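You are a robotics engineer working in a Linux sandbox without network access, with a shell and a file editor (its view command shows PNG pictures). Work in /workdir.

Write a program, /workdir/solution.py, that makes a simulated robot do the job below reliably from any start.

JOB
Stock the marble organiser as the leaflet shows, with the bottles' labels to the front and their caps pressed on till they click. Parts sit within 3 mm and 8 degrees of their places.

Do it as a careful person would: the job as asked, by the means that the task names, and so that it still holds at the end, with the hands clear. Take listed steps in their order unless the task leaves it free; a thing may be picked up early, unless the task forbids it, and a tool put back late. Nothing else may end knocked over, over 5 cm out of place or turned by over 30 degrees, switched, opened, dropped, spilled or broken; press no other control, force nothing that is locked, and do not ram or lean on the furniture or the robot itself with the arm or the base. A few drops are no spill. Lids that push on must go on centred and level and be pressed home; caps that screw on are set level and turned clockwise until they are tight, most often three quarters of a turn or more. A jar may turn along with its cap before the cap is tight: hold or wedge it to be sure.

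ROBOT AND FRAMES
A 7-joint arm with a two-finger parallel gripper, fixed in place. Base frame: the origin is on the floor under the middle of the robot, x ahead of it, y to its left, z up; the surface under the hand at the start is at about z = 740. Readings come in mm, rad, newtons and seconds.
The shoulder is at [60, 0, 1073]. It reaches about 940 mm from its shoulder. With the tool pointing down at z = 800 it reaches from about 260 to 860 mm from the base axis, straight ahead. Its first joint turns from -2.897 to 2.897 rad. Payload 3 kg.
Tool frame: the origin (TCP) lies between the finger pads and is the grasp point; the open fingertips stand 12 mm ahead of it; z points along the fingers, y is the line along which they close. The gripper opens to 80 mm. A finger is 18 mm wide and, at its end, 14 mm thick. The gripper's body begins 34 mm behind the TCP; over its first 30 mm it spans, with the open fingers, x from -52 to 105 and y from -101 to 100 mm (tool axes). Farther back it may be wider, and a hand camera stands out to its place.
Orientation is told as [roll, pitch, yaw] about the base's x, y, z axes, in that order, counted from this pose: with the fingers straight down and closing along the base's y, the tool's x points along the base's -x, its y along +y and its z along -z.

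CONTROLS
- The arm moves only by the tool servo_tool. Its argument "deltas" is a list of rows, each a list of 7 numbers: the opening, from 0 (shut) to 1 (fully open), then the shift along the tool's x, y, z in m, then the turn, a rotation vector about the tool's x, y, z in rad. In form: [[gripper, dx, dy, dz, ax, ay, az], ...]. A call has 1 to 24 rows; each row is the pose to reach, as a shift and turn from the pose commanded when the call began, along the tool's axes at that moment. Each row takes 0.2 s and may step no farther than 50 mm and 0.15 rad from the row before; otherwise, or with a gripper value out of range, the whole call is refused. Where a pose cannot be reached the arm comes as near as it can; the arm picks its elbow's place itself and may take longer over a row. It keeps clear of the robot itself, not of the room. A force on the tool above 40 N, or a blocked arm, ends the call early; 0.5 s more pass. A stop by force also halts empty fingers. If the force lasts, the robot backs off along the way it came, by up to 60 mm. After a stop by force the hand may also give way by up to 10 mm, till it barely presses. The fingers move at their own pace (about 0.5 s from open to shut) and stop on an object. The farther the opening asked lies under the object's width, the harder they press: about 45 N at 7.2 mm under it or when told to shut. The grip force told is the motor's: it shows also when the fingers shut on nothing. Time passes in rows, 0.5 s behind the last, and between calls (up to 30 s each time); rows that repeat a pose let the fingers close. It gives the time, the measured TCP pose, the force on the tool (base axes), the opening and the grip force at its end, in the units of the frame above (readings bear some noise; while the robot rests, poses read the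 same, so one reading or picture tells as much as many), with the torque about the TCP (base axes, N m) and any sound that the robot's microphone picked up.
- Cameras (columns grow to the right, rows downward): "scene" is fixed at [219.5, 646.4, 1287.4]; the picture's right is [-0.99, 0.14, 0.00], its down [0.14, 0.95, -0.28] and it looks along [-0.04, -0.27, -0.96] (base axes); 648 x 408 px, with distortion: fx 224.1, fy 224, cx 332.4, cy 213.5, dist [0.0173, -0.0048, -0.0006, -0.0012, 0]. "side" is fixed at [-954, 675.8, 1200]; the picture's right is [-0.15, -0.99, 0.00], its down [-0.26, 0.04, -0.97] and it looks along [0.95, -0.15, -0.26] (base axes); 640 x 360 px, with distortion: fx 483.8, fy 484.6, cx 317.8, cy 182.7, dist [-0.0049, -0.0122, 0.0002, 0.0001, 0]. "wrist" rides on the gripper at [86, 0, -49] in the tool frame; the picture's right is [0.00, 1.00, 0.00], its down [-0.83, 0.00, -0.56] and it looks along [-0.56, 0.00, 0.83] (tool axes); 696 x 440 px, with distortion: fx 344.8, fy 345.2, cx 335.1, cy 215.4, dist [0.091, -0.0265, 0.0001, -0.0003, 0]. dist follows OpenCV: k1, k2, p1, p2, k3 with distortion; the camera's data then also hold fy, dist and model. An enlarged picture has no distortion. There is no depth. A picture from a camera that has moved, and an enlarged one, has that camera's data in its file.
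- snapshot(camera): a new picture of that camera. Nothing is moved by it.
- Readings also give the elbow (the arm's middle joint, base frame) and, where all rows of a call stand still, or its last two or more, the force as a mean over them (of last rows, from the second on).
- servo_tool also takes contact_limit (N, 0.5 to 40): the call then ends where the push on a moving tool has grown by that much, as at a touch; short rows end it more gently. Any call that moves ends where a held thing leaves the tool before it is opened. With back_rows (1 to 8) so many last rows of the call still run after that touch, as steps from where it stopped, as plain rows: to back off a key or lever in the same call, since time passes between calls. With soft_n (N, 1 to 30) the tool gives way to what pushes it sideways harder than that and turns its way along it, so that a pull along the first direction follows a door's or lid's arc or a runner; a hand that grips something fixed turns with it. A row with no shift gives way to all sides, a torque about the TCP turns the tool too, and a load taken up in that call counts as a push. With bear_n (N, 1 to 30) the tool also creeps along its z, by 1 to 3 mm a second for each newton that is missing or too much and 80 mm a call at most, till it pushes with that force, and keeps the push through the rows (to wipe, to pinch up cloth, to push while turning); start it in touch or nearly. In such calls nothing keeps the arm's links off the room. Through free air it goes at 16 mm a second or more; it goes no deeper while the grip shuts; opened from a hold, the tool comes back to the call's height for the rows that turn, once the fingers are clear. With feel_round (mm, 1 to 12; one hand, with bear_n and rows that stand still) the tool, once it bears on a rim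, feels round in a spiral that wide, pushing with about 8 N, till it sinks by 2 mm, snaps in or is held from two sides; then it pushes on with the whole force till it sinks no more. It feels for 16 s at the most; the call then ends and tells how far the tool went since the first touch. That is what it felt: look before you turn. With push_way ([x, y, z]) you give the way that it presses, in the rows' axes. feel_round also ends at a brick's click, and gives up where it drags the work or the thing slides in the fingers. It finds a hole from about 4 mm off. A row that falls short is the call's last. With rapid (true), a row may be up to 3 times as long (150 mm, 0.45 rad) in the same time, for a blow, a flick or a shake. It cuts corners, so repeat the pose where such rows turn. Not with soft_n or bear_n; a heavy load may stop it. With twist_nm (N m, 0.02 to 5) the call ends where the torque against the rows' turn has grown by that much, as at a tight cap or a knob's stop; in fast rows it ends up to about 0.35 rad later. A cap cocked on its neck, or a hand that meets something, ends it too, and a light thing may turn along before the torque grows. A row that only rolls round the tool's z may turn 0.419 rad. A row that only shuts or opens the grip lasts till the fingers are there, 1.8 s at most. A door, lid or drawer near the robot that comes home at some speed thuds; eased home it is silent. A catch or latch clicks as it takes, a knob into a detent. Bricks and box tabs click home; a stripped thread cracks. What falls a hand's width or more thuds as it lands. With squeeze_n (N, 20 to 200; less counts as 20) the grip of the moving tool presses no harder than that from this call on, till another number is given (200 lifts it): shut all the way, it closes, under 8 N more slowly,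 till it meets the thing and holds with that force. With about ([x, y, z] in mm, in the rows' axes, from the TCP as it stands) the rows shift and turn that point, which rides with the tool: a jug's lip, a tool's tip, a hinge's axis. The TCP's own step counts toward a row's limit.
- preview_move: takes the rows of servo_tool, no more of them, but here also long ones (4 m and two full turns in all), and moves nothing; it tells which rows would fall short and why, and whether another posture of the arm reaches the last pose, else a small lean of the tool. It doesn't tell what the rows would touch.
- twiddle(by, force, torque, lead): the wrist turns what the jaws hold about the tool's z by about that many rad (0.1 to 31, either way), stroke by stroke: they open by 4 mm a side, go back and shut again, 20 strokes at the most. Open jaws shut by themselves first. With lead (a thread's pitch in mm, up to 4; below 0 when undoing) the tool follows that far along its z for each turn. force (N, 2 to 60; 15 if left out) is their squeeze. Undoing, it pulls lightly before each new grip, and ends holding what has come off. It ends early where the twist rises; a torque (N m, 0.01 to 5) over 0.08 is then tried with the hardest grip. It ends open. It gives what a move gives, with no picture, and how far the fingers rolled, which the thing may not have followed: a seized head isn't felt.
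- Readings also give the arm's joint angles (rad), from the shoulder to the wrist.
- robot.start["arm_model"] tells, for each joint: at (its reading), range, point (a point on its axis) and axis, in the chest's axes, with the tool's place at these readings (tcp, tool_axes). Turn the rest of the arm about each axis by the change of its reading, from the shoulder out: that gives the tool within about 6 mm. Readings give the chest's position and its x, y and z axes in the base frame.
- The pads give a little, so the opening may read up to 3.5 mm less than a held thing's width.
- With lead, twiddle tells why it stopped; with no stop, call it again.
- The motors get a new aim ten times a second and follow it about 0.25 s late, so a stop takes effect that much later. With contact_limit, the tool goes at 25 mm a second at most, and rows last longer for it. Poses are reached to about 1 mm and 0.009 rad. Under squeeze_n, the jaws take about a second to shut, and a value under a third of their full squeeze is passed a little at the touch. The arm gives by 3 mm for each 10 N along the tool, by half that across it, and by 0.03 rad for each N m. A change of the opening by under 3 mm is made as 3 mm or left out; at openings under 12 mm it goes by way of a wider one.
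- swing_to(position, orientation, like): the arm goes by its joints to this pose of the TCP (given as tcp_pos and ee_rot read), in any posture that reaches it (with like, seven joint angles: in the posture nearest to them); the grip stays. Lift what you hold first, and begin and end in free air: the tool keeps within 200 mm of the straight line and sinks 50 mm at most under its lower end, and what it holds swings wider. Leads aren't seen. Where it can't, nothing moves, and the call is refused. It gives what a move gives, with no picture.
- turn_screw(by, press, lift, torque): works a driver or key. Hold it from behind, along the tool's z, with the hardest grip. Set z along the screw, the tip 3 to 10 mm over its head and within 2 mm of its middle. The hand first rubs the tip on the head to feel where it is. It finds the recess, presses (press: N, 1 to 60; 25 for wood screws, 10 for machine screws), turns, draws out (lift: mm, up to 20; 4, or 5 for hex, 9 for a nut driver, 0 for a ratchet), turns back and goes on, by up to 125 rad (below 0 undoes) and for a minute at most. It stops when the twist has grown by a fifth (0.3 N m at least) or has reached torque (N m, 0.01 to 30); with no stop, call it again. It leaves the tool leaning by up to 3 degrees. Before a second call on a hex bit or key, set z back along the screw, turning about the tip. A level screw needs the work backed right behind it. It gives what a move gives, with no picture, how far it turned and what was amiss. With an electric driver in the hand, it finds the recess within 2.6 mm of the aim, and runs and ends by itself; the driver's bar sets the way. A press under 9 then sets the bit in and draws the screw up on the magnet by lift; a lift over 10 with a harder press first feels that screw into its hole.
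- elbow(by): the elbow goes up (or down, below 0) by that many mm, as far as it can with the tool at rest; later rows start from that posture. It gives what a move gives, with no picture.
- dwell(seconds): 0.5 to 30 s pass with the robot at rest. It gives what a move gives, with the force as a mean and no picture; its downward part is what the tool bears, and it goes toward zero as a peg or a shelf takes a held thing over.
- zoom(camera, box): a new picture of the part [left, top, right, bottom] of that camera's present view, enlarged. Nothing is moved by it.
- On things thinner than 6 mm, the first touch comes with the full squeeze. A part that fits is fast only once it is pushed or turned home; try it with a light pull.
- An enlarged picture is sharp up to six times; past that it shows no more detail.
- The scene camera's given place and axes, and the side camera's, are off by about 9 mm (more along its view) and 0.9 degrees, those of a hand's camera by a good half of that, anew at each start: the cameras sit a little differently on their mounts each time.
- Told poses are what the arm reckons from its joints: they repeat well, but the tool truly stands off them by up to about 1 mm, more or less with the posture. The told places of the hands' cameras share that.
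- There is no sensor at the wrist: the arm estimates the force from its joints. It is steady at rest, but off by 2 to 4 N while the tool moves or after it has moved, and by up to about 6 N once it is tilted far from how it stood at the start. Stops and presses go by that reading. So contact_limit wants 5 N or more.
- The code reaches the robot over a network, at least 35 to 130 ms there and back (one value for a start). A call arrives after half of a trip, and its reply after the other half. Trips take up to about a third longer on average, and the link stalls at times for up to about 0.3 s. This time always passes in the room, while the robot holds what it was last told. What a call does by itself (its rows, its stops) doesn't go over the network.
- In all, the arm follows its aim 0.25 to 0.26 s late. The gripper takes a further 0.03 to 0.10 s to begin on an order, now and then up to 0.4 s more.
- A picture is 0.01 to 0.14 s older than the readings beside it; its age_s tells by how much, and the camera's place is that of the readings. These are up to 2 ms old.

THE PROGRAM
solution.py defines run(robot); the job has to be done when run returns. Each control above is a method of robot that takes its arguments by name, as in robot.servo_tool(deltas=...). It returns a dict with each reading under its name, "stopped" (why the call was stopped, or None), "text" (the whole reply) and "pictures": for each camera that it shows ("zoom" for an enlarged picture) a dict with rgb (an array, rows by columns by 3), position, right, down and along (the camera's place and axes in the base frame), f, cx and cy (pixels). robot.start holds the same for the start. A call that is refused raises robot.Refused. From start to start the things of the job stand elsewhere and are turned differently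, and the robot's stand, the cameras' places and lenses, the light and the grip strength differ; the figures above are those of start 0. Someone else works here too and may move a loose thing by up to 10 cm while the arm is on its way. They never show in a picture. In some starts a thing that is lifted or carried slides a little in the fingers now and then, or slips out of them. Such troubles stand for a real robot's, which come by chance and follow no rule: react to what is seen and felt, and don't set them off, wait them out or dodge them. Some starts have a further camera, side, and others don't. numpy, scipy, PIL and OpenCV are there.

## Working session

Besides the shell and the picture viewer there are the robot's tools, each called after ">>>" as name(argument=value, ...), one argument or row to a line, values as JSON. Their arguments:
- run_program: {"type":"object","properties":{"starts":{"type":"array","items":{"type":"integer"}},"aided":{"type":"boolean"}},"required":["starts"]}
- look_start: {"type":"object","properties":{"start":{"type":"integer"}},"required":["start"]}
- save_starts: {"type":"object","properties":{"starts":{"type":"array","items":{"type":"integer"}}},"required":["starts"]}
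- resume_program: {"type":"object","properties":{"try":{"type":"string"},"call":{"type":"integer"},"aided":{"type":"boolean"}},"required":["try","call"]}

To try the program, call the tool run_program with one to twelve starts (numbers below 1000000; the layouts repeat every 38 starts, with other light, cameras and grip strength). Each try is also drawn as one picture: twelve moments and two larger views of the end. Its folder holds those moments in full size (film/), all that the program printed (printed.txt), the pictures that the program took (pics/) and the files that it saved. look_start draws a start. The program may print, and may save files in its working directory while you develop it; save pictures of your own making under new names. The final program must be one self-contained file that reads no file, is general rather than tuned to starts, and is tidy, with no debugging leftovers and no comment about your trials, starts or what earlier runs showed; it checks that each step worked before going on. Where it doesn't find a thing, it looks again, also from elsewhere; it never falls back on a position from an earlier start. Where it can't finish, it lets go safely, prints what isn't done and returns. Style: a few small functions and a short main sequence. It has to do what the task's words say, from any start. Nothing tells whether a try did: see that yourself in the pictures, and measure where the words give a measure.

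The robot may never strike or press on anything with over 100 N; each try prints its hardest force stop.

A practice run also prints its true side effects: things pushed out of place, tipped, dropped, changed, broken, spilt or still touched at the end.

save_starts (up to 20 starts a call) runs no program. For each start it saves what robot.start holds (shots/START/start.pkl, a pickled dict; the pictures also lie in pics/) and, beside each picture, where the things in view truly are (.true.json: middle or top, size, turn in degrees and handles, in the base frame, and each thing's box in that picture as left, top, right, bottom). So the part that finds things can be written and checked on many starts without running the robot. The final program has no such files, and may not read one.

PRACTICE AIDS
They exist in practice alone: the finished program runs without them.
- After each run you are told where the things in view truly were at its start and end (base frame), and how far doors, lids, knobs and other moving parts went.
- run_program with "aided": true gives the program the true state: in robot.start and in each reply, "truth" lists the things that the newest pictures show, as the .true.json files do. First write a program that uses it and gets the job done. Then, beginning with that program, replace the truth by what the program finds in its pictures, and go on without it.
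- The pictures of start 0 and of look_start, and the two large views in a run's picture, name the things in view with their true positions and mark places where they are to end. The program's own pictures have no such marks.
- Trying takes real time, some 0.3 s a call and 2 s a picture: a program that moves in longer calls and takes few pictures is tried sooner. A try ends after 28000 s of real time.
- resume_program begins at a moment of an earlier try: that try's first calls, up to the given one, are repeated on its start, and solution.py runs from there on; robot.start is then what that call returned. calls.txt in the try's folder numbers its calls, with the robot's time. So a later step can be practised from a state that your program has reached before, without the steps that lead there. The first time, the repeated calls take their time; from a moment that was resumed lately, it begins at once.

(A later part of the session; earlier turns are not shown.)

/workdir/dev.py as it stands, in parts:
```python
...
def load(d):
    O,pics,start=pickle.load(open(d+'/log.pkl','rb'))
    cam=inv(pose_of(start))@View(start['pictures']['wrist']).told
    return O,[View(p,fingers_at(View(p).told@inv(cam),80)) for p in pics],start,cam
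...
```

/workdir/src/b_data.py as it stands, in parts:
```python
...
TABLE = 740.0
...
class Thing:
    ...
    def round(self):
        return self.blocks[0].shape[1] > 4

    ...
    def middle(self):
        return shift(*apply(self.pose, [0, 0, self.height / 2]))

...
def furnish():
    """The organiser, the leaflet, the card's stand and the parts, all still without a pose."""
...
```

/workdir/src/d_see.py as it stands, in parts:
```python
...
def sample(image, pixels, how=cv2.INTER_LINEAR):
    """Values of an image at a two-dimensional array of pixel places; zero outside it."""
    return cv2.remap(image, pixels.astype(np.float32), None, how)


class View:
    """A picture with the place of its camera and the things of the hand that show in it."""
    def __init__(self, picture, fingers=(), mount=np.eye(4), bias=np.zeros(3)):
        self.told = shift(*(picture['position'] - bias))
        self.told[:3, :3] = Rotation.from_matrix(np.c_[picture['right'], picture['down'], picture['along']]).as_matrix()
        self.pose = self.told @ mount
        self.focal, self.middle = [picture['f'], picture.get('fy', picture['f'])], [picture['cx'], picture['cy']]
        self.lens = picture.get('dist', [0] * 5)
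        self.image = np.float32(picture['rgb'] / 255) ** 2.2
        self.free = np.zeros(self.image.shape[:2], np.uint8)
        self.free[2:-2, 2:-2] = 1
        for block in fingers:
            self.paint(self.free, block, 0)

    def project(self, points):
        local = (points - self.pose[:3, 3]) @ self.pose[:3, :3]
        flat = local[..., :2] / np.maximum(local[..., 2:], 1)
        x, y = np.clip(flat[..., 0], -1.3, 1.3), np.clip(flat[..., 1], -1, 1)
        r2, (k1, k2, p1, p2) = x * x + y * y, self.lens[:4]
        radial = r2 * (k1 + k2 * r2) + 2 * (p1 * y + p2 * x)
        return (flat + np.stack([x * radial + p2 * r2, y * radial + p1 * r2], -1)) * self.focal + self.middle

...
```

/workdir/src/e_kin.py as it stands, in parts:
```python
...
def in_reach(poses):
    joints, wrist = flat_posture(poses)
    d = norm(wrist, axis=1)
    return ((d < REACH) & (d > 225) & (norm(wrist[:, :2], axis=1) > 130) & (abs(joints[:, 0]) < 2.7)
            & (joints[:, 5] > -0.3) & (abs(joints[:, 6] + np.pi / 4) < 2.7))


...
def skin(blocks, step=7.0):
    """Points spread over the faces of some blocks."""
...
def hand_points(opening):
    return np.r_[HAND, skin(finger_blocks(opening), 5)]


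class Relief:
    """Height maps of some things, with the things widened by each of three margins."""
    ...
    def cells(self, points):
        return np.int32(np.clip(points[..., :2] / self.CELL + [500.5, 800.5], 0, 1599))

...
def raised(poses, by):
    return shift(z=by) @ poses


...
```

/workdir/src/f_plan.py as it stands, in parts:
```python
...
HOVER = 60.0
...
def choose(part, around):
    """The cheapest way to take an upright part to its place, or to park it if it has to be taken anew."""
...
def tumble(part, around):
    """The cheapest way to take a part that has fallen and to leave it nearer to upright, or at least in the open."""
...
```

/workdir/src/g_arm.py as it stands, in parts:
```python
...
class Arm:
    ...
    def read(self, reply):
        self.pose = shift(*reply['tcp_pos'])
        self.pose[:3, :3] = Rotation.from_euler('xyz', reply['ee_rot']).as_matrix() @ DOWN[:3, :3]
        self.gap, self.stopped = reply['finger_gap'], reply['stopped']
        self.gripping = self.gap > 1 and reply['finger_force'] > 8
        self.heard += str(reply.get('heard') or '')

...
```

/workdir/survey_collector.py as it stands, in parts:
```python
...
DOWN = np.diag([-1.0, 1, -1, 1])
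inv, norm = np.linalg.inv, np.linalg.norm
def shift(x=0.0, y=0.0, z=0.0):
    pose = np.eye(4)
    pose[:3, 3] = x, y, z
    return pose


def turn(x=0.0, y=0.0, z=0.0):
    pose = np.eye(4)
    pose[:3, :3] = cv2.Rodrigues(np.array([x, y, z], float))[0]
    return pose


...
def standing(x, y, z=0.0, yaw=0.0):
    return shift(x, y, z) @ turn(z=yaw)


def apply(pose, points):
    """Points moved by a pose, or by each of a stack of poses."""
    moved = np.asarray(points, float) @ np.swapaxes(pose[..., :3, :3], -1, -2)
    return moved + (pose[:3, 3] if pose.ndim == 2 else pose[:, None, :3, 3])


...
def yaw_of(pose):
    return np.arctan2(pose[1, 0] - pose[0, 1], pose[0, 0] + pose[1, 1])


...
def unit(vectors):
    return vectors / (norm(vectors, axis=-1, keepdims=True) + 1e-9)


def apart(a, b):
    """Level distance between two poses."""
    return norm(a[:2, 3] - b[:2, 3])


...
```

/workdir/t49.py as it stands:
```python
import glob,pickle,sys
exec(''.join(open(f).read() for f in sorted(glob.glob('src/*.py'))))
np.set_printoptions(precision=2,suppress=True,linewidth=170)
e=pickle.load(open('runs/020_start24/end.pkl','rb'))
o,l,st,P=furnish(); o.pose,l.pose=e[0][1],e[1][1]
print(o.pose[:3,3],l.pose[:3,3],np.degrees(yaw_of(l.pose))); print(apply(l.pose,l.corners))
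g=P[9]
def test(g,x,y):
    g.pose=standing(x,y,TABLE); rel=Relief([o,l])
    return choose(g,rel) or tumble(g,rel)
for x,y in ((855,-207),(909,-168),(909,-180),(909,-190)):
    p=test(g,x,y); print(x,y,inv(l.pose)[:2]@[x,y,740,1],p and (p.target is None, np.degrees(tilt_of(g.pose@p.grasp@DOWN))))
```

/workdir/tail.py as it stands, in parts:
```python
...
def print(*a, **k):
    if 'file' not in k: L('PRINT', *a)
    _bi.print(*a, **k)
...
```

```bash
cd /workdir && cat > t50.py <<'EOF'
import glob,pickle,sys,time
exec(''.join(open(f).read() for f in sorted(glob.glob('src/*.py'))))
np.set_printoptions(precision=1,suppress=True,linewidth=170)
import os
if not os.path.exists('layouts.pkl'):
    Ls={}
    for f in sorted(glob.glob('runs/*/rec.pkl')):
        s=int(f.split('start')[1].split('/')[0])%38
        r=[x for x in pickle.load(open(f,'rb'))['rec'] if 'take' in x['stack']]
        if r and len(r[0]['poses'])==22 and all(p is not None for p in r[0]['poses']) and r[0]['part']==3: Ls[s]=r[0]['poses']
    pickle.dump(Ls,open('layouts.pkl','wb'))
Ls=pickle.load(open('layouts.pkl','rb'))
def scene(s,k):
    o,l,st,P=furnish(); T=[o,l,st,*P]
    for t,p in zip(T,Ls[s]): t.pose=p
    for p in P[:k]: p.pose=p.goal
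    return T,P
def cases(n,seed):
    rng=np.random.default_rng(seed)
    while n:
        s=rng.choice(sorted(Ls)); k=rng.integers(19)
        if k==14: continue
        T,P=scene(s,k); p=P[k]; a=rng.uniform(0,7); d=rng.uniform(50,90)
        p.pose=shift(d*np.cos(a),d*np.sin(a))@p.pose
        rel=Relief([t for t in T if t is not p]); c=rel.cells(apply(p.pose,skin(p.blocks)))
        if rel.maps[2][c[:,1],c[:,0]].max()>0 or apply(inv(T[0].pose)@p.pose,p.corners)[:,1].min()<-190: continue
        n-=1; yield s,k,p.pose
def solve(s,k,pose):
    T,P=scene(s,k); p=P[k]; p.pose=pose
    rel=Relief([t for t in T if t is not p])
    if choose(p,rel): return 'choose'
    if tumble(p,rel): return 'tumble'
    near=sorted(P[k+1:],key=lambda o:apart(o.middle,p.middle)-2*o.middle[2,3])
    for c,o in enumerate(near[:4],1):
        if tumble(p,Relief([t for t in T if t not in (p,*near[:c])])) and tumble(o,Relief([t for t in T if t is not o])): return 'room'
    return 'FAIL'
if __name__=='__main__':
    print(len(Ls),'layouts'); out=[]; t0=time.time()
    for s,k,pose in cases(int(sys.argv[1]),int(sys.argv[2])):
        r=solve(s,k,pose); out.append((r,s,k,pose))
        if r!='choose': T,P=scene(s,k); print(r,s,P[k].name,pose[:2,3],'r',round(norm(pose[:2,3]-[60,0])),'leaf',(inv(T[1].pose)@pose)[:2,3],flush=True)
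    pickle.dump(out,open(f'v/moved{sys.argv[2]}.pkl','wb')); print(len(out),time.time()-t0)
EOF
export OMP_NUM_THREADS=1; timeout 100 python3 t50.py 2 9; (timeout 460 python3 t50.py 400 1 > v/m1.txt &  timeout 460 python3 t50.py 400 2 > v/m2.txt; wait); cat v/m1.txt v/m2.txt
```

```text
34 layouts
2 0.9633665084838867
34 layouts
FAIL 5 glass [929.2 297.9] r 919 leaf [288.6  13.2]
FAIL 13 glass [1003.2  195.3] r 963 leaf [425.6  37.2]
FAIL 3 bamboo lid [994.6 -12.8] r 935 leaf [ 561.9 -144.1]
FAIL 29 cork [894.3 342.6] r 902 leaf [340.4 -13.5]
FAIL 15 dental kit [923.4 415.6] r 958 leaf [-396.   124.5]
FAIL 7 bath salts jar [ 294.1 -890.2] r 920 leaf [456.5 156.1]
FAIL 29 cork [969.2 291.9] r 955 leaf [429.6   1.8]
400 223.15461945533752
34 layouts
FAIL 30 glass [983.4 292.4] r 969 leaf [438.1  62.1]
FAIL 29 cork [985.1 274.9] r 965 leaf [452.9   0.5]
FAIL 17 glass [964.3 256.8] r 940 leaf [400.2  15.3]
tumble 5 glass [943.6 220.5] r 911 leaf [352.4 -32.9]
FAIL 29 cork [964.3 284.1] r 948 leaf [431.4  -7.3]
FAIL 11 cap [466.4 815.6] r 911 leaf [-545.3 -212.8]
FAIL 26 bath salts jar [814.2 562.4] r 941 leaf [287.1 144.1]
400 228.23648190498352
```

```bash
cd /workdir && cat >> t49.py <<'EOF'
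g.pose=standing(909,-168,TABLE); rel=Relief([o,l])
G=[(yaw,pitch,roll,h,x) for yaw in range(0,360,5) for pitch in range(0,90,5) for roll in (-15,-8,0,8,15) for h in (50,64,72) for x in (0,7)]
poses=np.array([g.pose@turn(z=np.radians(y))@shift(-x,0,h)@turn(y=-np.radians(p))@turn(x=np.radians(r))@DOWN for y,p,r,h,x in G]); G=np.array(G)
r0=in_reach(poses); r1=r0&in_reach(raised(poses,HOVER)); print(r0.sum(),r1.sum())
idx=np.flatnonzero(r1)
room=np.concatenate([rel.room(poses[b],hand_points(70))[0] for b in np.array_split(idx,10)])
print((room>2).sum()); print(G[idx][room>2][:60])
def room2(poses,points):
    pts=apply(poses,points); c=rel.cells(pts); return (pts[...,2]-rel.maps[0][c[...,1],c[...,0]]).min(1)
room=np.concatenate([room2(poses[b],hand_points(70)) for b in np.array_split(idx,10)])
print('without wrist',(room>2).sum()); print(G[idx][room>2][:30])
print(G[idx][:, :2].min(0),G[idx][:, :2].max(0), sorted(set(G[idx][:,0])))
EOF
python3 t49.py | tail -n +14
```

```text
7064 6913
1
[[ 60  55 -15  72   7]]
without wrist 29
[[ 35  70   8  64   7]
 [ 35  70   8  72   7]
 [ 35  75   8  64   7]
 [ 35  75   8  72   7]
 [ 35  80   8  72   7]
 [ 40  85   0  64   7]
 [ 40  85   0  72   7]
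 [ 45  65   0  72   7]
 [ 45  70   0  72   7]
 [ 50  70  -8  50   7]
 [ 50  70  -8  64   7]
 [ 50  70  -8  72   7]
 [ 50  75  -8  64   7]
 [ 50  75  -8  72   7]
 [ 50  80  -8  64   7]
 [ 50  80  -8  72   7]
 [ 55  80 -15  50   7]
 [ 55  80 -15  64   7]
 [ 55  80 -15  72   7]
 [ 55  85 -15  64   7]
 [ 55  85 -15  72   7]
 [ 60  55 -15  50   7]
 [ 60  55 -15  64   7]
 [ 60  55 -15  72   7]
 [ 60  60 -15  64   7]
 [ 60  60 -15  72   7]
 [ 60  65 -15  64   7]
 [ 60  65 -15  72   7]
 [ 60  70 -15  72   7]]
[ 0 15] [355  85] [np.int64(0), np.int64(5), np.int64(10), np.int64(15), np.int64(20), np.int64(25), np.int64(30), np.int64(35), np.int64(40), np.int64(45), np.int64(50), np.int64(55), np.int64(60), np.int64(275), np.int64(280), np.int64(285), np.int64(290), np.int64(295), np.int64(300), np.int64(305), np.int64(310), np.int64(315), np.int64(320), np.int64(325), np.int64(330), np.int64(335), np.int64(340), np.int64(345), np.int64(350), np.int64(355)]
```

>>> run_program(
  starts=[64,65,66,67,68,69,70,71,72,73,74,75],
)

```text
start 64: the program ran to its end; ended at 1001 s after 556 calls; force stops 0; side effects: none; picture: runs/031_start64/film.png
truly, at the start (base frame, mm): small shampoo bottle middle [123.0, 615.0, 774.0], turned 15.0 degrees; small conditioner bottle middle [228.0, 634.0, 774.0], turned -98.0 degrees; small bath gel bottle middle [0.0, 730.0, 774.0], turned -72.0 degrees; small lotion bottle middle [110.0, 683.0, 774.0], turned 27.0 degrees; dental kit carton middle [142.0, 812.0, 757.0], turned -21.0 degrees; comb carton middle [460.0, 575.0, 760.0], turned 151.0 degrees; shower cap carton middle [575.0, 137.0, 766.0], turned 109.0 degrees; sewing kit carton middle [311.0, 289.0, 762.0], turned 173.0 degrees; smoked glass middle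 [805.0, 198.0, 779.0], turned 116.0 degrees; smoked glass middle [483.0, 211.0, 779.0], turned 132.0 degrees; cotton pad jar middle [529.0, 75.0, 762.0], turned -54.0 degrees; bamboo lid middle [764.0, 95.0, 752.0], turned -113.0 degrees; bath salts jar middle [789.0, 480.0, 767.0], turned -5.0 degrees; cork stopper middle [577.0, 284.0, 750.0], turned 50.0 degrees; welcome card middle [668.0, 138.0, 772.0], turned 45.0 degrees; black bottle cap middle [-21.0, 655.0, 748.0], turned -21.0 degrees
truly, at the end (base frame, mm): small shampoo bottle middle [327.0, 596.0, 780.0], turned -45.0 degrees; small conditioner bottle middle [360.0, 562.0, 780.0], turned -45.0 degrees; small bath gel bottle middle [395.0, 528.0, 780.0], turned -45.0 degrees; small lotion bottle middle [429.0, 493.0, 780.0], turned -46.0 degrees; dental kit carton middle [333.0, 511.0, 763.0], turned -45.0 degrees; comb carton middle [303.0, 481.0, 766.0], turned -45.0 degrees; shower cap carton middle [239.0, 482.0, 772.0], turned -45.0 degrees; sewing kit carton middle [299.0, 423.0, 768.0], turned -45.0 degrees; smoked glass middle [465.0, 448.0, 785.0], turned -169.0 degrees; smoked glass middle [514.0, 399.0, 785.0], turned 87.0 degrees; cotton pad jar middle [374.0, 368.0, 768.0], turned -24.0 degrees; bamboo lid middle [374.0, 369.0, 795.0], turned -83.0 degrees; bath salts jar middle [424.0, 312.0, 773.0], turned 58.0 degrees; cork stopper middle [423.0, 312.0, 803.0], turned 112.0 degrees; welcome card middle [447.0, 379.0, 774.0], turned -45.0 degrees; black bottle cap middle [395.0, 528.0, 812.0], turned -107.0 degrees
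The organiser is stocked.

start 65: the program ran to its end; ended at 927 s after 552 calls; force stops 0; side effects: none; picture: runs/031_start65/film.png
truly, at the start (base frame, mm): small shampoo bottle middle [510.0, 474.0, 774.0], turned -62.0 degrees; small conditioner bottle middle [390.0, 444.0, 774.0], turned -117.0 degrees; small bath gel bottle middle [378.0, 632.0, 774.0], turned -82.0 degrees; small lotion bottle middle [413.0, 571.0, 774.0], turned -43.0 degrees; dental kit carton middle [376.0, 715.0, 757.0], turned 10.0 degrees; comb carton middle [537.0, 610.0, 760.0], turned 117.0 degrees; shower cap carton middle [677.0, -119.0, 766.0], turned -147.0 degrees; sewing kit carton middle [600.0, -123.0, 762.0], turned 7.0 degrees; smoked glass middle [530.0, -189.0, 779.0], turned 107.0 degrees; smoked glass middle [488.0, -85.0, 779.0], turned 34.0 degrees; cotton pad jar middle [392.0, -86.0, 762.0], turned -27.0 degrees; bamboo lid middle [279.0, -200.0, 752.0], turned -145.0 degrees; bath salts jar middle [614.0, -276.0, 767.0], turned 54.0 degrees; cork stopper middle [276.0, -63.0, 750.0], turned -164.0 degrees; welcome card middle [420.0, -225.0, 772.0], turned 0.0 degrees; black bottle cap middle [259.0, 631.0, 748.0], turned -58.0 degrees
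truly, at the end (base frame, mm): small shampoo bottle middle [503.0, 340.0, 780.0], turned -91.0 degrees; small conditioner bottle middle [502.0, 293.0, 780.0], turned -89.0 degrees; small bath gel bottle middle [501.0, 245.0, 780.0], turned -89.0 degrees; small lotion bottle middle [503.0, 196.0, 780.0], turned -90.0 degrees; dental kit carton middle [447.0, 276.0, 763.0], turned 90.0 degrees; comb carton middle [404.0, 275.0, 766.0], turned 90.0 degrees; shower cap carton middle [360.0, 322.0, 772.0], turned -90.0 degrees; sewing kit carton middle [360.0, 239.0, 768.0], turned 90.0 degrees; smoked glass middle [496.0, 68.0, 785.0], turned -178.0 degrees; smoked glass middle [495.0, 138.0, 785.0], turned 94.0 degrees; cotton pad jar middle [374.0, 146.0, 768.0], turned 19.0 degrees; bamboo lid middle [375.0, 147.0, 795.0], turned -84.0 degrees; bath salts jar middle [371.0, 70.0, 773.0], turned 129.0 degrees; cork stopper middle [371.0, 70.0, 802.0], turned -134.0 degrees; welcome card middle [434.0, 103.0, 774.0], turned -90.0 degrees; black bottle cap middle [501.0, 245.0, 812.0], turned -118.0 degrees
bath gel bottle: stopped while lifting (stopped in row 5: the held thing left the tool; the commanded pose is now the measured one)
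The organiser is stocked.

start 66: the program ran to its end; ended at 875 s after 540 calls; force stops 0; side effects: none; picture: runs/031_start66/film.png
truly, at the start (base frame, mm): small shampoo bottle middle [514.0, -276.0, 774.0], turned -108.0 degrees; small conditioner bottle middle [411.0, -194.0, 774.0], turned -168.0 degrees; small bath gel bottle middle [408.0, -29.0, 774.0], turned -162.0 degrees; small lotion bottle middle [474.0, -116.0, 774.0], turned -82.0 degrees; dental kit carton middle [589.0, -126.0, 757.0], turned -158.0 degrees; comb carton middle [381.0, -526.0, 760.0], turned 35.0 degrees; shower cap carton middle [316.0, -660.0, 766.0], turned -24.0 degrees; sewing kit carton middle [-44.0, -509.0, 762.0], turned 88.0 degrees; smoked glass middle [138.0, -830.0, 779.0], turned 129.0 degrees; smoked glass middle [61.0, -521.0, 779.0], turned 25.0 degrees; cotton pad jar middle [188.0, -669.0, 762.0], turned -156.0 degrees; bamboo lid middle [-13.0, -597.0, 752.0], turned -131.0 degrees; bath salts jar middle [34.0, -671.0, 767.0], turned -9.0 degrees; cork stopper middle [112.0, -732.0, 750.0], turned 178.0 degrees; welcome card middle [-39.0, -704.0, 772.0], turned -45.0 degrees; black bottle cap middle [456.0, 7.0, 748.0], turned -118.0 degrees
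truly, at the end (base frame, mm): small shampoo bottle middle [419.0, -363.0, 780.0], turned -134.0 degrees; small conditioner bottle middle [385.0, -396.0, 780.0], turned -135.0 degrees; small bath gel bottle middle [351.0, -430.0, 780.0], turned -135.0 degrees; small lotion bottle middle [317.0, -465.0, 780.0], turned -135.0 degrees; dental kit carton middle [334.0, -368.0, 763.0], turned 45.0 degrees; comb carton middle [304.0, -339.0, 766.0], turned -135.0 degrees; shower cap carton middle [305.0, -274.0, 772.0], turned -135.0 degrees; sewing kit carton middle [246.0, -334.0, 768.0], turned 45.0 degrees; smoked glass middle [272.0, -501.0, 785.0], turned 114.0 degrees; smoked glass middle [222.0, -551.0, 785.0], turned 10.0 degrees; cotton pad jar middle [191.0, -408.0, 768.0], turned -155.0 degrees; bamboo lid middle [191.0, -408.0, 795.0], turned -116.0 degrees; bath salts jar middle [134.0, -460.0, 773.0], turned -9.0 degrees; cork stopper middle [135.0, -461.0, 802.0], turned -167.0 degrees; welcome card middle [202.0, -483.0, 774.0], turned -135.0 degrees; black bottle cap middle [351.0, -430.0, 812.0], turned 151.0 degrees
The organiser is stocked.

start 67: the program ran to its end; ended at 983 s after 575 calls; force stops 0; side effects: none; picture: runs/031_start67/film.png
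truly, at the start (base frame, mm): small shampoo bottle middle [306.0, 645.0, 774.0], turned 18.0 degrees; small conditioner bottle middle [372.0, 602.0, 774.0], turned -74.0 degrees; small bath gel bottle middle [266.0, 713.0, 774.0], turned -46.0 degrees; small lotion bottle middle [240.0, 608.0, 774.0], turned -10.0 degrees; dental kit carton middle [346.0, 788.0, 757.0], turned 41.0 degrees; comb carton middle [187.0, 833.0, 760.0], turned 137.0 degrees; shower cap carton middle [475.0, 196.0, 766.0], turned 117.0 degrees; sewing kit carton middle [582.0, 110.0, 762.0], turned -14.0 degrees; smoked glass middle [706.0, 457.0, 779.0], turned 62.0 degrees; smoked glass middle [738.0, 290.0, 779.0], turned -143.0 degrees; cotton pad jar middle [547.0, 579.0, 762.0], turned 83.0 degrees; bamboo lid middle [644.0, 194.0, 752.0], turned 38.0 degrees; bath salts jar middle [738.0, -27.0, 767.0], turned -32.0 degrees; cork stopper middle [897.0, 270.0, 750.0], turned -95.0 degrees; welcome card middle [774.0, 103.0, 772.0], turned 45.0 degrees; black bottle cap middle [138.0, 629.0, 748.0], turned -75.0 degrees
truly, at the end (base frame, mm): small shampoo bottle middle [433.0, 560.0, 780.0], turned -45.0 degrees; small conditioner bottle middle [467.0, 527.0, 780.0], turned -45.0 degrees; small bath gel bottle middle [501.0, 492.0, 780.0], turned -45.0 degrees; small lotion bottle middle [535.0, 458.0, 780.0], turned -44.0 degrees; dental kit carton middle [439.0, 476.0, 763.0], turned 135.0 degrees; comb carton middle [409.0, 446.0, 766.0], turned 135.0 degrees; shower cap carton middle [345.0, 447.0, 772.0], turned -45.0 degrees; sewing kit carton middle [404.0, 388.0, 768.0], turned 135.0 degrees; smoked glass middle [572.0, 413.0, 785.0], turned 127.0 degrees; smoked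 glass middle [621.0, 363.0, 785.0], turned 172.0 degrees; cotton pad jar middle [479.0, 333.0, 768.0], turned -82.0 degrees; bamboo lid middle [478.0, 333.0, 795.0], turned 69.0 degrees; bath salts jar middle [531.0, 276.0, 773.0], turned -32.0 degrees; cork stopper middle [531.0, 276.0, 802.0], turned -71.0 degrees; welcome card middle [553.0, 344.0, 774.0], turned -45.0 degrees; black bottle cap middle [535.0, 458.0, 812.0], turned -105.0 degrees
glass: things have moved
comb: stopped on the way (stopped in row 9: the held thing left the tool; the commanded pose is now the measured one)
The organiser is stocked.

start 68: the program ran to its end; ended at 1194 s after 651 calls; force stops 0; side effects: none; picture: runs/031_start68/film.png
truly, at the start (base frame, mm): small shampoo bottle middle [208.0, 627.0, 774.0], turned 3.0 degrees; small conditioner bottle middle [246.0, 573.0, 774.0], turned -100.0 degrees; small bath gel bottle middle [140.0, 728.0, 774.0], turned -45.0 degrees; small lotion bottle middle [256.0, 780.0, 774.0], turned 41.0 degrees; dental kit carton middle [396.0, 757.0, 757.0], turned 176.0 degrees; comb carton middle [480.0, 617.0, 760.0], turned 133.0 degrees; shower cap carton middle [835.0, 327.0, 766.0], turned -171.0 degrees; sewing kit carton middle [805.0, 167.0, 762.0], turned -38.0 degrees; smoked glass middle [742.0, 268.0, 779.0], turned -11.0 degrees; smoked glass middle [913.0, 302.0, 779.0], turned 27.0 degrees; cotton pad jar middle [551.0, 154.0, 762.0], turned 0.0 degrees; bamboo lid middle [646.0, 61.0, 752.0], turned 61.0 degrees; bath salts jar middle [707.0, 368.0, 767.0], turned 59.0 degrees; cork stopper middle [737.0, 13.0, 750.0], turned -64.0 degrees; welcome card middle [739.0, 138.0, 772.0], turned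 45.0 degrees; black bottle cap middle [55.0, 643.0, 748.0], turned -74.0 degrees
truly, at the end (base frame, mm): small shampoo bottle middle [398.0, 596.0, 780.0], turned -45.0 degrees; small conditioner bottle middle [431.0, 562.0, 780.0], turned -45.0 degrees; small bath gel bottle middle [466.0, 527.0, 780.0], turned -44.0 degrees; small lotion bottle middle [499.0, 494.0, 780.0], turned -45.0 degrees; dental kit carton middle [404.0, 511.0, 763.0], turned -45.0 degrees; comb carton middle [374.0, 481.0, 766.0], turned 135.0 degrees; shower cap carton middle [310.0, 483.0, 772.0], turned -45.0 degrees; sewing kit carton middle [370.0, 422.0, 768.0], turned 134.0 degrees; smoked glass middle [536.0, 448.0, 785.0], turned 65.0 degrees; smoked glass middle [847.0, 527.0, 770.0], turned 17.0 degrees; cotton pad jar middle [444.0, 369.0, 768.0], turned 30.0 degrees; bamboo lid middle [445.0, 369.0, 795.0], turned 105.0 degrees; bath salts jar middle [495.0, 310.0, 773.0], turned 29.0 degrees; cork stopper middle [495.0, 311.0, 802.0], turned -19.0 degrees; welcome card middle [518.0, 379.0, 774.0], turned -46.0 degrees; black bottle cap middle [431.0, 562.0, 812.0], turned -104.0 degrees
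lotion bottle: stopped while lifting (stopped in row 5: the held thing left the tool; the commanded pose is now the measured one)
glass: stopped on the way (stopped in row 5: the held thing left the tool; the commanded pose is now the measured one)
glass: it is not to be seen
glass: it is not to be seen
glass: it is not to be seen
Not done: glass

start 69: the program ran to its end; ended at 942 s after 547 calls; force stops 0; side effects: none; picture: runs/031_start69/film.png
truly, at the start (base frame, mm): small shampoo bottle middle [170.0, 485.0, 774.0], turned -39.0 degrees; small conditioner bottle middle [295.0, 548.0, 774.0], turned -126.0 degrees; small bath gel bottle middle [56.0, 623.0, 774.0], turned 95.0 degrees; small lotion bottle middle [211.0, 555.0, 774.0], turned 41.0 degrees; dental kit carton middle [311.0, 676.0, 757.0], turned -157.0 degrees; comb carton middle [145.0, 781.0, 760.0], turned -2.0 degrees; shower cap carton middle [703.0, -29.0, 766.0], turned 152.0 degrees; sewing kit carton middle [885.0, 200.0, 762.0], turned 11.0 degrees; smoked glass middle [714.0, 213.0, 779.0], turned 157.0 degrees; smoked glass middle [787.0, 328.0, 779.0], turned -100.0 degrees; cotton pad jar middle [558.0, 144.0, 762.0], turned 14.0 degrees; bamboo lid middle [674.0, 99.0, 752.0], turned -132.0 degrees; bath salts jar middle [793.0, 155.0, 767.0], turned -178.0 degrees; cork stopper middle [516.0, 48.0, 750.0], turned -34.0 degrees; welcome card middle [704.0, 32.0, 772.0], turned 45.0 degrees; black bottle cap middle [121.0, 602.0, 748.0], turned -87.0 degrees
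truly, at the end (base frame, mm): small shampoo bottle middle [363.0, 490.0, 780.0], turned -44.0 degrees; small conditioner bottle middle [396.0, 456.0, 780.0], turned -45.0 degrees; small bath gel bottle middle [430.0, 423.0, 780.0], turned -45.0 degrees; small lotion bottle middle [464.0, 387.0, 780.0], turned -44.0 degrees; dental kit carton middle [368.0, 405.0, 763.0], turned -45.0 degrees; comb carton middle [339.0, 375.0, 766.0], turned 135.0 degrees; shower cap carton middle [274.0, 376.0, 772.0], turned -45.0 degrees; sewing kit carton middle [334.0, 317.0, 768.0], turned -45.0 degrees; smoked glass middle [501.0, 343.0, 785.0], turned -128.0 degrees; smoked glass middle [550.0, 293.0, 785.0], turned -175.0 degrees; cotton pad jar middle [409.0, 262.0, 768.0], turned 29.0 degrees; bamboo lid middle [409.0, 262.0, 795.0], turned -117.0 degrees; bath salts jar middle [459.0, 205.0, 773.0], turned 168.0 degrees; cork stopper middle [460.0, 205.0, 802.0], turned -4.0 degrees; welcome card middle [483.0, 272.0, 774.0], turned 135.0 degrees; black bottle cap middle [363.0, 490.0, 812.0], turned -86.0 degrees
cap: things have moved
card: stopped while lifting (stopped in row 5: the held thing left the tool; the commanded pose is now the measured one)
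The organiser is stocked.

start 70: the program ran to its end; ended at 845 s after 500 calls; force stops 0; side effects: none; picture: runs/031_start70/film.png
truly, at the start (base frame, mm): small shampoo bottle middle [536.0, 347.0, 774.0], turned -47.0 degrees; small conditioner bottle middle [477.0, 295.0, 774.0], turned -143.0 degrees; small bath gel bottle middle [408.0, 453.0, 774.0], turned -130.0 degrees; small lotion bottle middle [469.0, 375.0, 774.0], turned -38.0 degrees; dental kit carton middle [537.0, 550.0, 757.0], turned -77.0 degrees; comb carton middle [733.0, 398.0, 760.0], turned 43.0 degrees; shower cap carton middle [499.0, -254.0, 766.0], turned 142.0 degrees; sewing kit carton middle [619.0, -173.0, 762.0], turned -178.0 degrees; smoked glass middle [715.0, -372.0, 779.0], turned -100.0 degrees; smoked glass middle [757.0, -212.0, 779.0], turned 100.0 degrees; cotton pad jar middle [524.0, -186.0, 762.0], turned -88.0 degrees; bamboo lid middle [352.0, -259.0, 752.0], turned -64.0 degrees; bath salts jar middle [577.0, -426.0, 767.0], turned -15.0 degrees; cork stopper middle [374.0, -178.0, 750.0], turned -126.0 degrees; welcome card middle [470.0, -375.0, 772.0], turned 0.0 degrees; black bottle cap middle [312.0, 495.0, 748.0], turned -118.0 degrees
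truly, at the end (base frame, mm): small shampoo bottle middle [553.0, 190.0, 780.0], turned -90.0 degrees; small conditioner bottle middle [552.0, 142.0, 780.0], turned -88.0 degrees; small bath gel bottle middle [553.0, 95.0, 780.0], turned -89.0 degrees; small lotion bottle middle [553.0, 46.0, 780.0], turned -90.0 degrees; dental kit carton middle [497.0, 126.0, 763.0], turned -90.0 degrees; comb carton middle [454.0, 125.0, 766.0], turned 90.0 degrees; shower cap carton middle [410.0, 171.0, 772.0], turned -90.0 degrees; sewing kit carton middle [410.0, 88.0, 768.0], turned -90.0 degrees; smoked glass middle [545.0, -12.0, 785.0], turned -25.0 degrees; smoked glass middle [546.0, -82.0, 785.0], turned 115.0 degrees; cotton pad jar middle [424.0, -4.0, 768.0], turned -28.0 degrees; bamboo lid middle [424.0, -4.0, 795.0], turned -19.0 degrees; bath salts jar middle [420.0, -80.0, 773.0], turned -30.0 degrees; cork stopper middle [421.0, -80.0, 802.0], turned -67.0 degrees; welcome card middle [484.0, -48.0, 774.0], turned -90.0 degrees; black bottle cap middle [553.0, 190.0, 812.0], turned -163.0 degrees
The organiser is stocked.

start 71: the program ran to its end; ended at 843 s after 513 calls; force stops 0; side effects: none; picture: runs/031_start71/film.png
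truly, at the start (base frame, mm): small shampoo bottle middle [297.0, 533.0, 774.0], turned -33.0 degrees; small conditioner bottle middle [214.0, 452.0, 774.0], turned 97.0 degrees; small bath gel bottle middle [132.0, 654.0, 774.0], turned -47.0 degrees; small lotion bottle middle [210.0, 633.0, 774.0], turned 8.0 degrees; dental kit carton middle [284.0, 630.0, 757.0], turned 52.0 degrees; comb carton middle [211.0, 533.0, 760.0], turned -46.0 degrees; shower cap carton middle [380.0, 136.0, 766.0], turned -27.0 degrees; sewing kit carton middle [848.0, 7.0, 762.0], turned 177.0 degrees; smoked glass middle [758.0, 97.0, 779.0], turned -19.0 degrees; smoked glass middle [866.0, 114.0, 779.0], turned -46.0 degrees; cotton pad jar middle [732.0, -84.0, 762.0], turned 164.0 degrees; bamboo lid middle [666.0, 174.0, 752.0], turned 76.0 degrees; bath salts jar middle [639.0, -59.0, 767.0], turned -125.0 degrees; cork stopper middle [663.0, 60.0, 750.0], turned -170.0 degrees; welcome card middle [739.0, -4.0, 772.0], turned 45.0 degrees; black bottle cap middle [146.0, 547.0, 748.0], turned -35.0 degrees
truly, at the end (base frame, mm): small shampoo bottle middle [398.0, 455.0, 780.0], turned -46.0 degrees; small conditioner bottle middle [432.0, 421.0, 780.0], turned -45.0 degrees; small bath gel bottle middle [466.0, 387.0, 780.0], turned -46.0 degrees; small lotion bottle middle [499.0, 353.0, 780.0], turned -44.0 degrees; dental kit carton middle [404.0, 369.0, 763.0], turned 135.0 degrees; comb carton middle [373.0, 340.0, 766.0], turned -45.0 degrees; shower cap carton middle [310.0, 341.0, 772.0], turned 135.0 degrees; sewing kit carton middle [370.0, 281.0, 768.0], turned 135.0 degrees; smoked glass middle [586.0, 257.0, 785.0], turned -34.0 degrees; smoked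 glass middle [535.0, 307.0, 785.0], turned -76.0 degrees; cotton pad jar middle [444.0, 226.0, 768.0], turned -143.0 degrees; bamboo lid middle [445.0, 226.0, 795.0], turned 106.0 degrees; bath salts jar middle [495.0, 170.0, 773.0], turned -140.0 degrees; cork stopper middle [496.0, 170.0, 802.0], turned -156.0 degrees; welcome card middle [517.0, 237.0, 774.0], turned -45.0 degrees; black bottle cap middle [466.0, 387.0, 812.0], turned -86.0 degrees
cotton pad jar: things have moved
The organiser is stocked.

start 72: the program ran to its end; ended at 1094 s after 658 calls; force stops 0; side effects: none; picture: runs/031_start72/film.png
truly, at the start (base frame, mm): small shampoo bottle middle [595.0, 237.0, 774.0], turned -61.0 degrees; small conditioner bottle middle [486.0, 208.0, 774.0], turned -157.0 degrees; small bath gel bottle middle [622.0, 377.0, 774.0], turned -120.0 degrees; small lotion bottle middle [460.0, 332.0, 774.0], turned -39.0 degrees; dental kit carton middle [583.0, 517.0, 757.0], turned -152.0 degrees; comb carton middle [816.0, 278.0, 760.0], turned 103.0 degrees; shower cap carton middle [487.0, -232.0, 766.0], turned 1.0 degrees; sewing kit carton middle [611.0, -245.0, 762.0], turned 26.0 degrees; smoked glass middle [465.0, -552.0, 779.0], turned 67.0 degrees; smoked glass middle [679.0, -504.0, 779.0], turned 48.0 degrees; cotton pad jar middle [702.0, -234.0, 762.0], turned 114.0 degrees; bamboo lid middle [557.0, -341.0, 752.0], turned -25.0 degrees; bath salts jar middle [380.0, -189.0, 767.0], turned -61.0 degrees; cork stopper middle [383.0, -98.0, 750.0], turned 17.0 degrees; welcome card middle [520.0, -425.0, 772.0], turned 0.0 degrees; black bottle cap middle [355.0, 288.0, 748.0], turned -94.0 degrees
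truly, at the end (base frame, mm): small shampoo bottle middle [602.0, 140.0, 780.0], turned -90.0 degrees; small conditioner bottle middle [603.0, 92.0, 780.0], turned -89.0 degrees; small bath gel bottle middle [601.0, 44.0, 780.0], turned -90.0 degrees; small lotion bottle middle [603.0, -4.0, 780.0], turned -91.0 degrees; dental kit carton middle [547.0, 76.0, 763.0], turned -90.0 degrees; comb carton middle [504.0, 77.0, 766.0], turned 90.0 degrees; shower cap carton middle [460.0, 121.0, 772.0], turned 90.0 degrees; sewing kit carton middle [459.0, 38.0, 768.0], turned -90.0 degrees; smoked glass middle [595.0, -63.0, 785.0], turned 172.0 degrees; smoked glass middle [595.0, -132.0, 785.0], turned 34.0 degrees; cotton pad jar middle [474.0, -54.0, 768.0], turned 114.0 degrees; bamboo lid middle [473.0, -55.0, 795.0], turned -9.0 degrees; bath salts jar middle [469.0, -130.0, 773.0], turned -91.0 degrees; cork stopper middle [470.0, -130.0, 802.0], turned 17.0 degrees; welcome card middle [534.0, -99.0, 774.0], turned -90.0 degrees; black bottle cap middle [603.0, -4.0, 812.0], turned -153.0 degrees
sewing kit: it slipped out
sewing kit: stopped while lifting (stopped in row 4: the held thing left the tool; the commanded pose is now the measured one)
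The organiser is stocked.

start 73: the program ran to its end; ended at 1092 s after 622 calls; force stops 0; side effects: none; picture: runs/031_start73/film.png
truly, at the start (base frame, mm): small shampoo bottle middle [463.0, 298.0, 774.0], turned -62.0 degrees; small conditioner bottle middle [630.0, 285.0, 774.0], turned -160.0 degrees; small bath gel bottle middle [585.0, 451.0, 774.0], turned -136.0 degrees; small lotion bottle middle [672.0, 355.0, 774.0], turned -14.0 degrees; dental kit carton middle [837.0, 394.0, 757.0], turned 167.0 degrees; comb carton middle [741.0, 266.0, 760.0], turned 105.0 degrees; shower cap carton middle [543.0, -232.0, 766.0], turned -19.0 degrees; sewing kit carton middle [633.0, -306.0, 762.0], turned -78.0 degrees; smoked glass middle [514.0, -494.0, 779.0], turned -16.0 degrees; smoked glass middle [796.0, -129.0, 779.0], turned -13.0 degrees; cotton pad jar middle [822.0, -465.0, 762.0], turned 152.0 degrees; bamboo lid middle [733.0, -297.0, 752.0], turned -4.0 degrees; bath salts jar middle [517.0, -327.0, 767.0], turned -180.0 degrees; cork stopper middle [460.0, -58.0, 750.0], turned -52.0 degrees; welcome card middle [620.0, -425.0, 772.0], turned 0.0 degrees; black bottle cap middle [507.0, 412.0, 748.0], turned -89.0 degrees
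truly, at the end (base frame, mm): small shampoo bottle middle [703.0, 141.0, 780.0], turned -89.0 degrees; small conditioner bottle middle [702.0, 93.0, 780.0], turned -89.0 degrees; small bath gel bottle middle [703.0, 45.0, 780.0], turned -88.0 degrees; small lotion bottle middle [702.0, -4.0, 780.0], turned -91.0 degrees; dental kit carton middle [646.0, 76.0, 763.0], turned -90.0 degrees; comb carton middle [604.0, 76.0, 766.0], turned 90.0 degrees; shower cap carton middle [559.0, 121.0, 772.0], turned 90.0 degrees; sewing kit carton middle [560.0, 38.0, 768.0], turned 90.0 degrees; smoked glass middle [696.0, -132.0, 785.0], turned -31.0 degrees; smoked glass middle [697.0, -62.0, 785.0], turned 47.0 degrees; cotton pad jar middle [575.0, -54.0, 768.0], turned 147.0 degrees; bamboo lid middle [575.0, -54.0, 795.0], turned 26.0 degrees; bath salts jar middle [570.0, -129.0, 773.0], turned 166.0 degrees; cork stopper middle [571.0, -130.0, 802.0], turned -37.0 degrees; welcome card middle [634.0, -98.0, 774.0], turned -90.0 degrees; black bottle cap middle [702.0, -4.0, 812.0], turned -119.0 degrees
cap: things have moved
comb: stopped on the way (stopped in row 3: the held thing left the tool; the commanded pose is now the measured one)
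card: stopped while lifting (stopped in row 5: the held thing left the tool; the commanded pose is now the measured one)
The organiser is stocked.

start 74: the program ran to its end; ended at 856 s after 512 calls; force stops 0; side effects: none; picture: runs/031_start74/film.png
truly, at the start (base frame, mm): small shampoo bottle middle [232.0, 515.0, 774.0], turned -15.0 degrees; small conditioner bottle middle [247.0, 428.0, 774.0], turned -107.0 degrees; small bath gel bottle middle [244.0, 642.0, 774.0], turned 66.0 degrees; small lotion bottle middle [284.0, 579.0, 774.0], turned 18.0 degrees; dental kit carton middle [367.0, 548.0, 757.0], turned -142.0 degrees; comb carton middle [345.0, 677.0, 760.0], turned 93.0 degrees; shower cap carton middle [680.0, 231.0, 766.0], turned -10.0 degrees; sewing kit carton middle [798.0, 249.0, 762.0], turned 95.0 degrees; smoked glass middle [598.0, 94.0, 779.0], turned 127.0 degrees; smoked glass middle [863.0, 294.0, 779.0], turned 137.0 degrees; cotton pad jar middle [656.0, 337.0, 762.0], turned 60.0 degrees; bamboo lid middle [530.0, 25.0, 752.0], turned 40.0 degrees; bath salts jar middle [689.0, 100.0, 767.0], turned -142.0 degrees; cork stopper middle [820.0, 41.0, 750.0], turned -33.0 degrees; welcome card middle [739.0, -4.0, 772.0], turned 45.0 degrees; black bottle cap middle [70.0, 523.0, 748.0], turned -73.0 degrees
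truly, at the end (base frame, mm): small shampoo bottle middle [398.0, 455.0, 780.0], turned -45.0 degrees; small conditioner bottle middle [431.0, 420.0, 780.0], turned -45.0 degrees; small bath gel bottle middle [465.0, 387.0, 780.0], turned -45.0 degrees; small lotion bottle middle [500.0, 352.0, 780.0], turned -45.0 degrees; dental kit carton middle [403.0, 369.0, 763.0], turned -45.0 degrees; comb carton middle [373.0, 340.0, 766.0], turned 135.0 degrees; shower cap carton middle [310.0, 341.0, 772.0], turned -45.0 degrees; sewing kit carton middle [369.0, 281.0, 768.0], turned -45.0 degrees; smoked glass middle [586.0, 258.0, 785.0], turned 102.0 degrees; smoked glass middle [535.0, 307.0, 785.0], turned 77.0 degrees; cotton pad jar middle [444.0, 226.0, 768.0], turned -106.0 degrees; bamboo lid middle [445.0, 226.0, 795.0], turned 70.0 degrees; bath salts jar middle [495.0, 170.0, 773.0], turned -157.0 degrees; cork stopper middle [495.0, 171.0, 802.0], turned -18.0 degrees; welcome card middle [517.0, 238.0, 774.0], turned -45.0 degrees; black bottle cap middle [465.0, 387.0, 812.0], turned -149.0 degrees
glass: things have moved
The organiser is stocked.

start 75: the program ran to its end; ended at 1079 s after 603 calls; force stops 0; side effects: none; picture: runs/031_start75/film.png
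truly, at the start (base frame, mm): small shampoo bottle middle [239.0, 443.0, 774.0], turned -15.0 degrees; small conditioner bottle middle [267.0, 382.0, 774.0], turned -67.0 degrees; small bath gel bottle middle [115.0, 563.0, 774.0], turned -39.0 degrees; small lotion bottle middle [185.0, 502.0, 774.0], turned 5.0 degrees; dental kit carton middle [419.0, 682.0, 757.0], turned 18.0 degrees; comb carton middle [326.0, 527.0, 760.0], turned -86.0 degrees; shower cap carton middle [486.0, 51.0, 766.0], turned -177.0 degrees; sewing kit carton middle [836.0, -109.0, 762.0], turned -85.0 degrees; smoked glass middle [656.0, 320.0, 779.0], turned -31.0 degrees; smoked glass middle [674.0, 96.0, 779.0], turned -37.0 degrees; cotton pad jar middle [883.0, 185.0, 762.0], turned -104.0 degrees; bamboo lid middle [732.0, 243.0, 752.0], turned -37.0 degrees; bath salts jar middle [540.0, -5.0, 767.0], turned -63.0 degrees; cork stopper middle [687.0, -86.0, 750.0], turned -51.0 degrees; welcome card middle [774.0, -39.0, 772.0], turned 45.0 degrees; black bottle cap middle [111.0, 493.0, 748.0], turned -51.0 degrees
truly, at the end (base frame, mm): small shampoo bottle middle [433.0, 419.0, 780.0], turned -45.0 degrees; small conditioner bottle middle [466.0, 385.0, 780.0], turned -43.0 degrees; small bath gel bottle middle [501.0, 351.0, 780.0], turned -45.0 degrees; small lotion bottle middle [535.0, 316.0, 780.0], turned -44.0 degrees; dental kit carton middle [439.0, 334.0, 763.0], turned -45.0 degrees; comb carton middle [409.0, 305.0, 766.0], turned 135.0 degrees; shower cap carton middle [345.0, 307.0, 772.0], turned -45.0 degrees; sewing kit carton middle [405.0, 246.0, 768.0], turned -45.0 degrees; smoked glass middle [571.0, 272.0, 785.0], turned -76.0 degrees; smoked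 glass middle [620.0, 222.0, 785.0], turned -68.0 degrees; cotton pad jar middle [479.0, 191.0, 768.0], turned -104.0 degrees; bamboo lid middle [480.0, 192.0, 795.0], turned -51.0 degrees; bath salts jar middle [530.0, 134.0, 773.0], turned -62.0 degrees; cork stopper middle [530.0, 135.0, 802.0], turned -6.0 degrees; welcome card middle [553.0, 202.0, 774.0], turned -45.0 degrees; black bottle cap middle [466.0, 385.0, 812.0], turned -141.0 degrees
lotion bottle: stopped on the way (stopped in row 4: the held thing left the tool; the commanded pose is now the measured one)
cap: stopped on the way (stopped in row 9: the held thing left the tool; the commanded pose is now the measured one)
cap: things have moved
The organiser is stocked.
```

View /workdir/runs/031_start68/film.png

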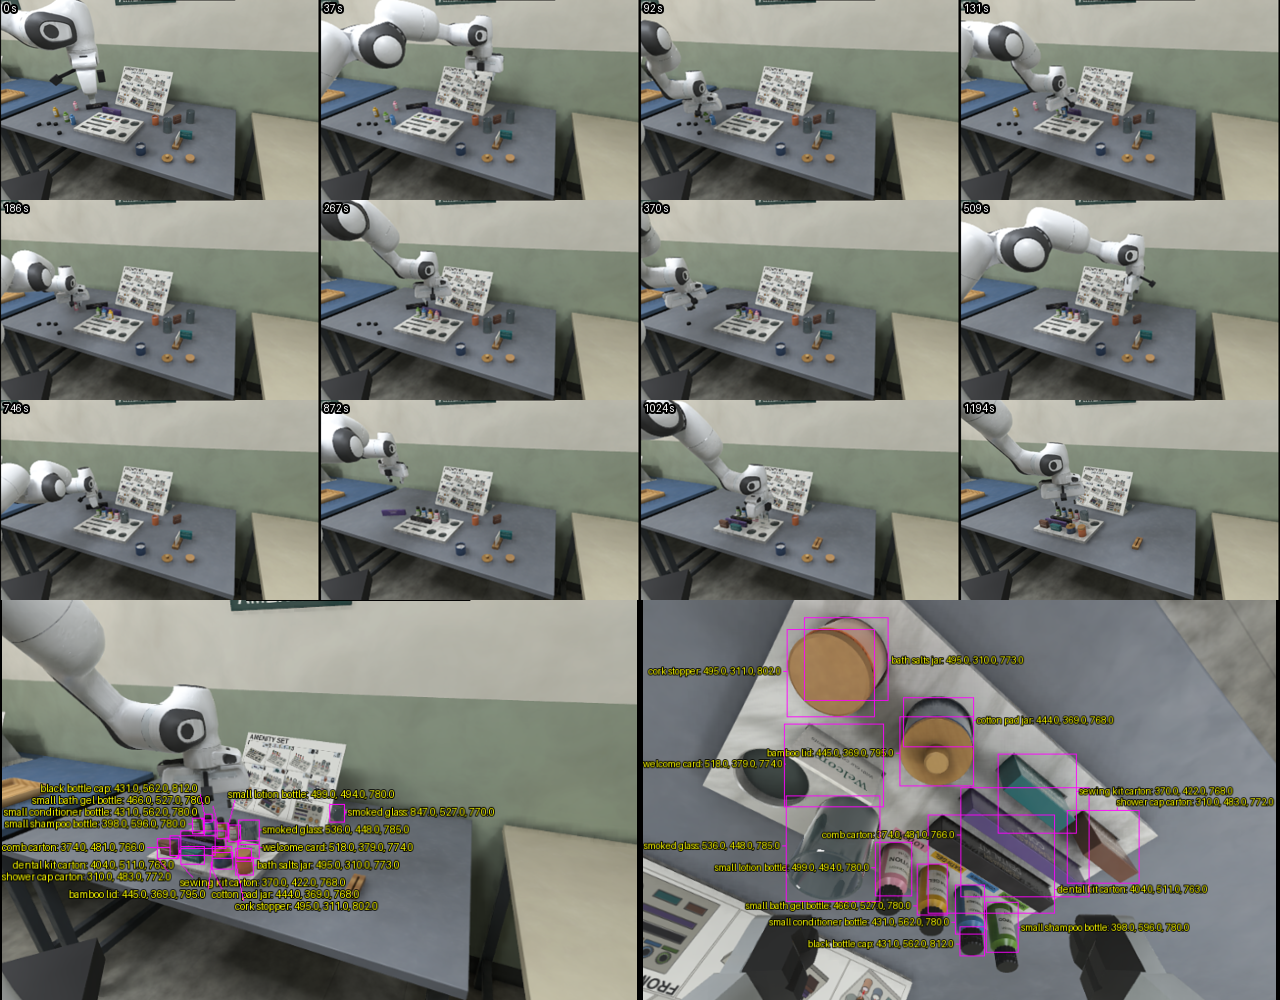

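```bash
cd /workdir && python3 - <<'EOF'
import pickle,numpy as np
exec(open('t50.py').read().split("if __name__")[0])
T,P=scene(68%38,9); print(T[0].pose[:3,3],T[1].pose[:3,3],np.degrees(yaw_of(T[1].pose)))
for p in ([913,302,740,1],[847,527,770,1]): print('leaflet frame',inv(T[1].pose)@p,'org frame',inv(T[0].pose)@p, norm(np.array(p[:2])-[60,0]))
EOF
```

```text
[445.9 445.9 740. ] [662.4 597.  740. ] -51.557437801688856
leaflet frame [386.9  12.9   0.    1. ] org frame [432.  228.5   0.    1. ] 904.8828653477752
leaflet frame [169.6 101.1  30.    1. ] org frame [226.3 341.   30.    1. ] 947.1525748262526
```

```bash
cd /workdir && cat > t51.py <<'EOF'
import glob,json
exec(''.join(open(f).read() for f in sorted(glob.glob('src/*.py'))))
ims=[]
for run,c,yaw in (('030_start60',(517,238,774),-45),('031_start69',(483,272,774),-45),('030_start54',(517,238,774),-45),('031_start74',(517,238,774),-45)):
    fs=sorted(glob.glob(f'runs/{run}/pics/*_wrist.json'),key=lambda f:int(f.split('/')[-1].split('_')[0]))
    best=None
    for f in fs[-30:]:
        j=json.load(open(f)); eye=np.array(j['position']); P=standing(*c,np.radians(yaw)); e=apply(inv(P),eye)
        j['rgb']=cv2.imread(f[:-4]+'png')[:,:,::-1]; v=View(j)
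        g=np.dstack(np.meshgrid(np.arange(-36,36,.25),-1.5,np.arange(32,-30,-.25),indexing='ij')).reshape(288,3,-1).transpose(2,0,1)
        px=v.project(apply(P,g))
        if px.min()<0 or px[...,0].max()>695 or px[...,1].max()>439: continue
        s=-unit(e)[1]/norm(e)**2
        if best is None or s>best[0]: best=s,sample(np.uint8(j['rgb'][:,:,::-1]),px,cv2.INTER_CUBIC)
    im=best[1].copy(); cv2.putText(im,run[4:],(4,14),0,.5,(0,0,255)); ims.append(im)
cv2.imwrite('v/a.png',np.hstack(ims))
EOF
python3 t51.py
```

```text
(no output)
```

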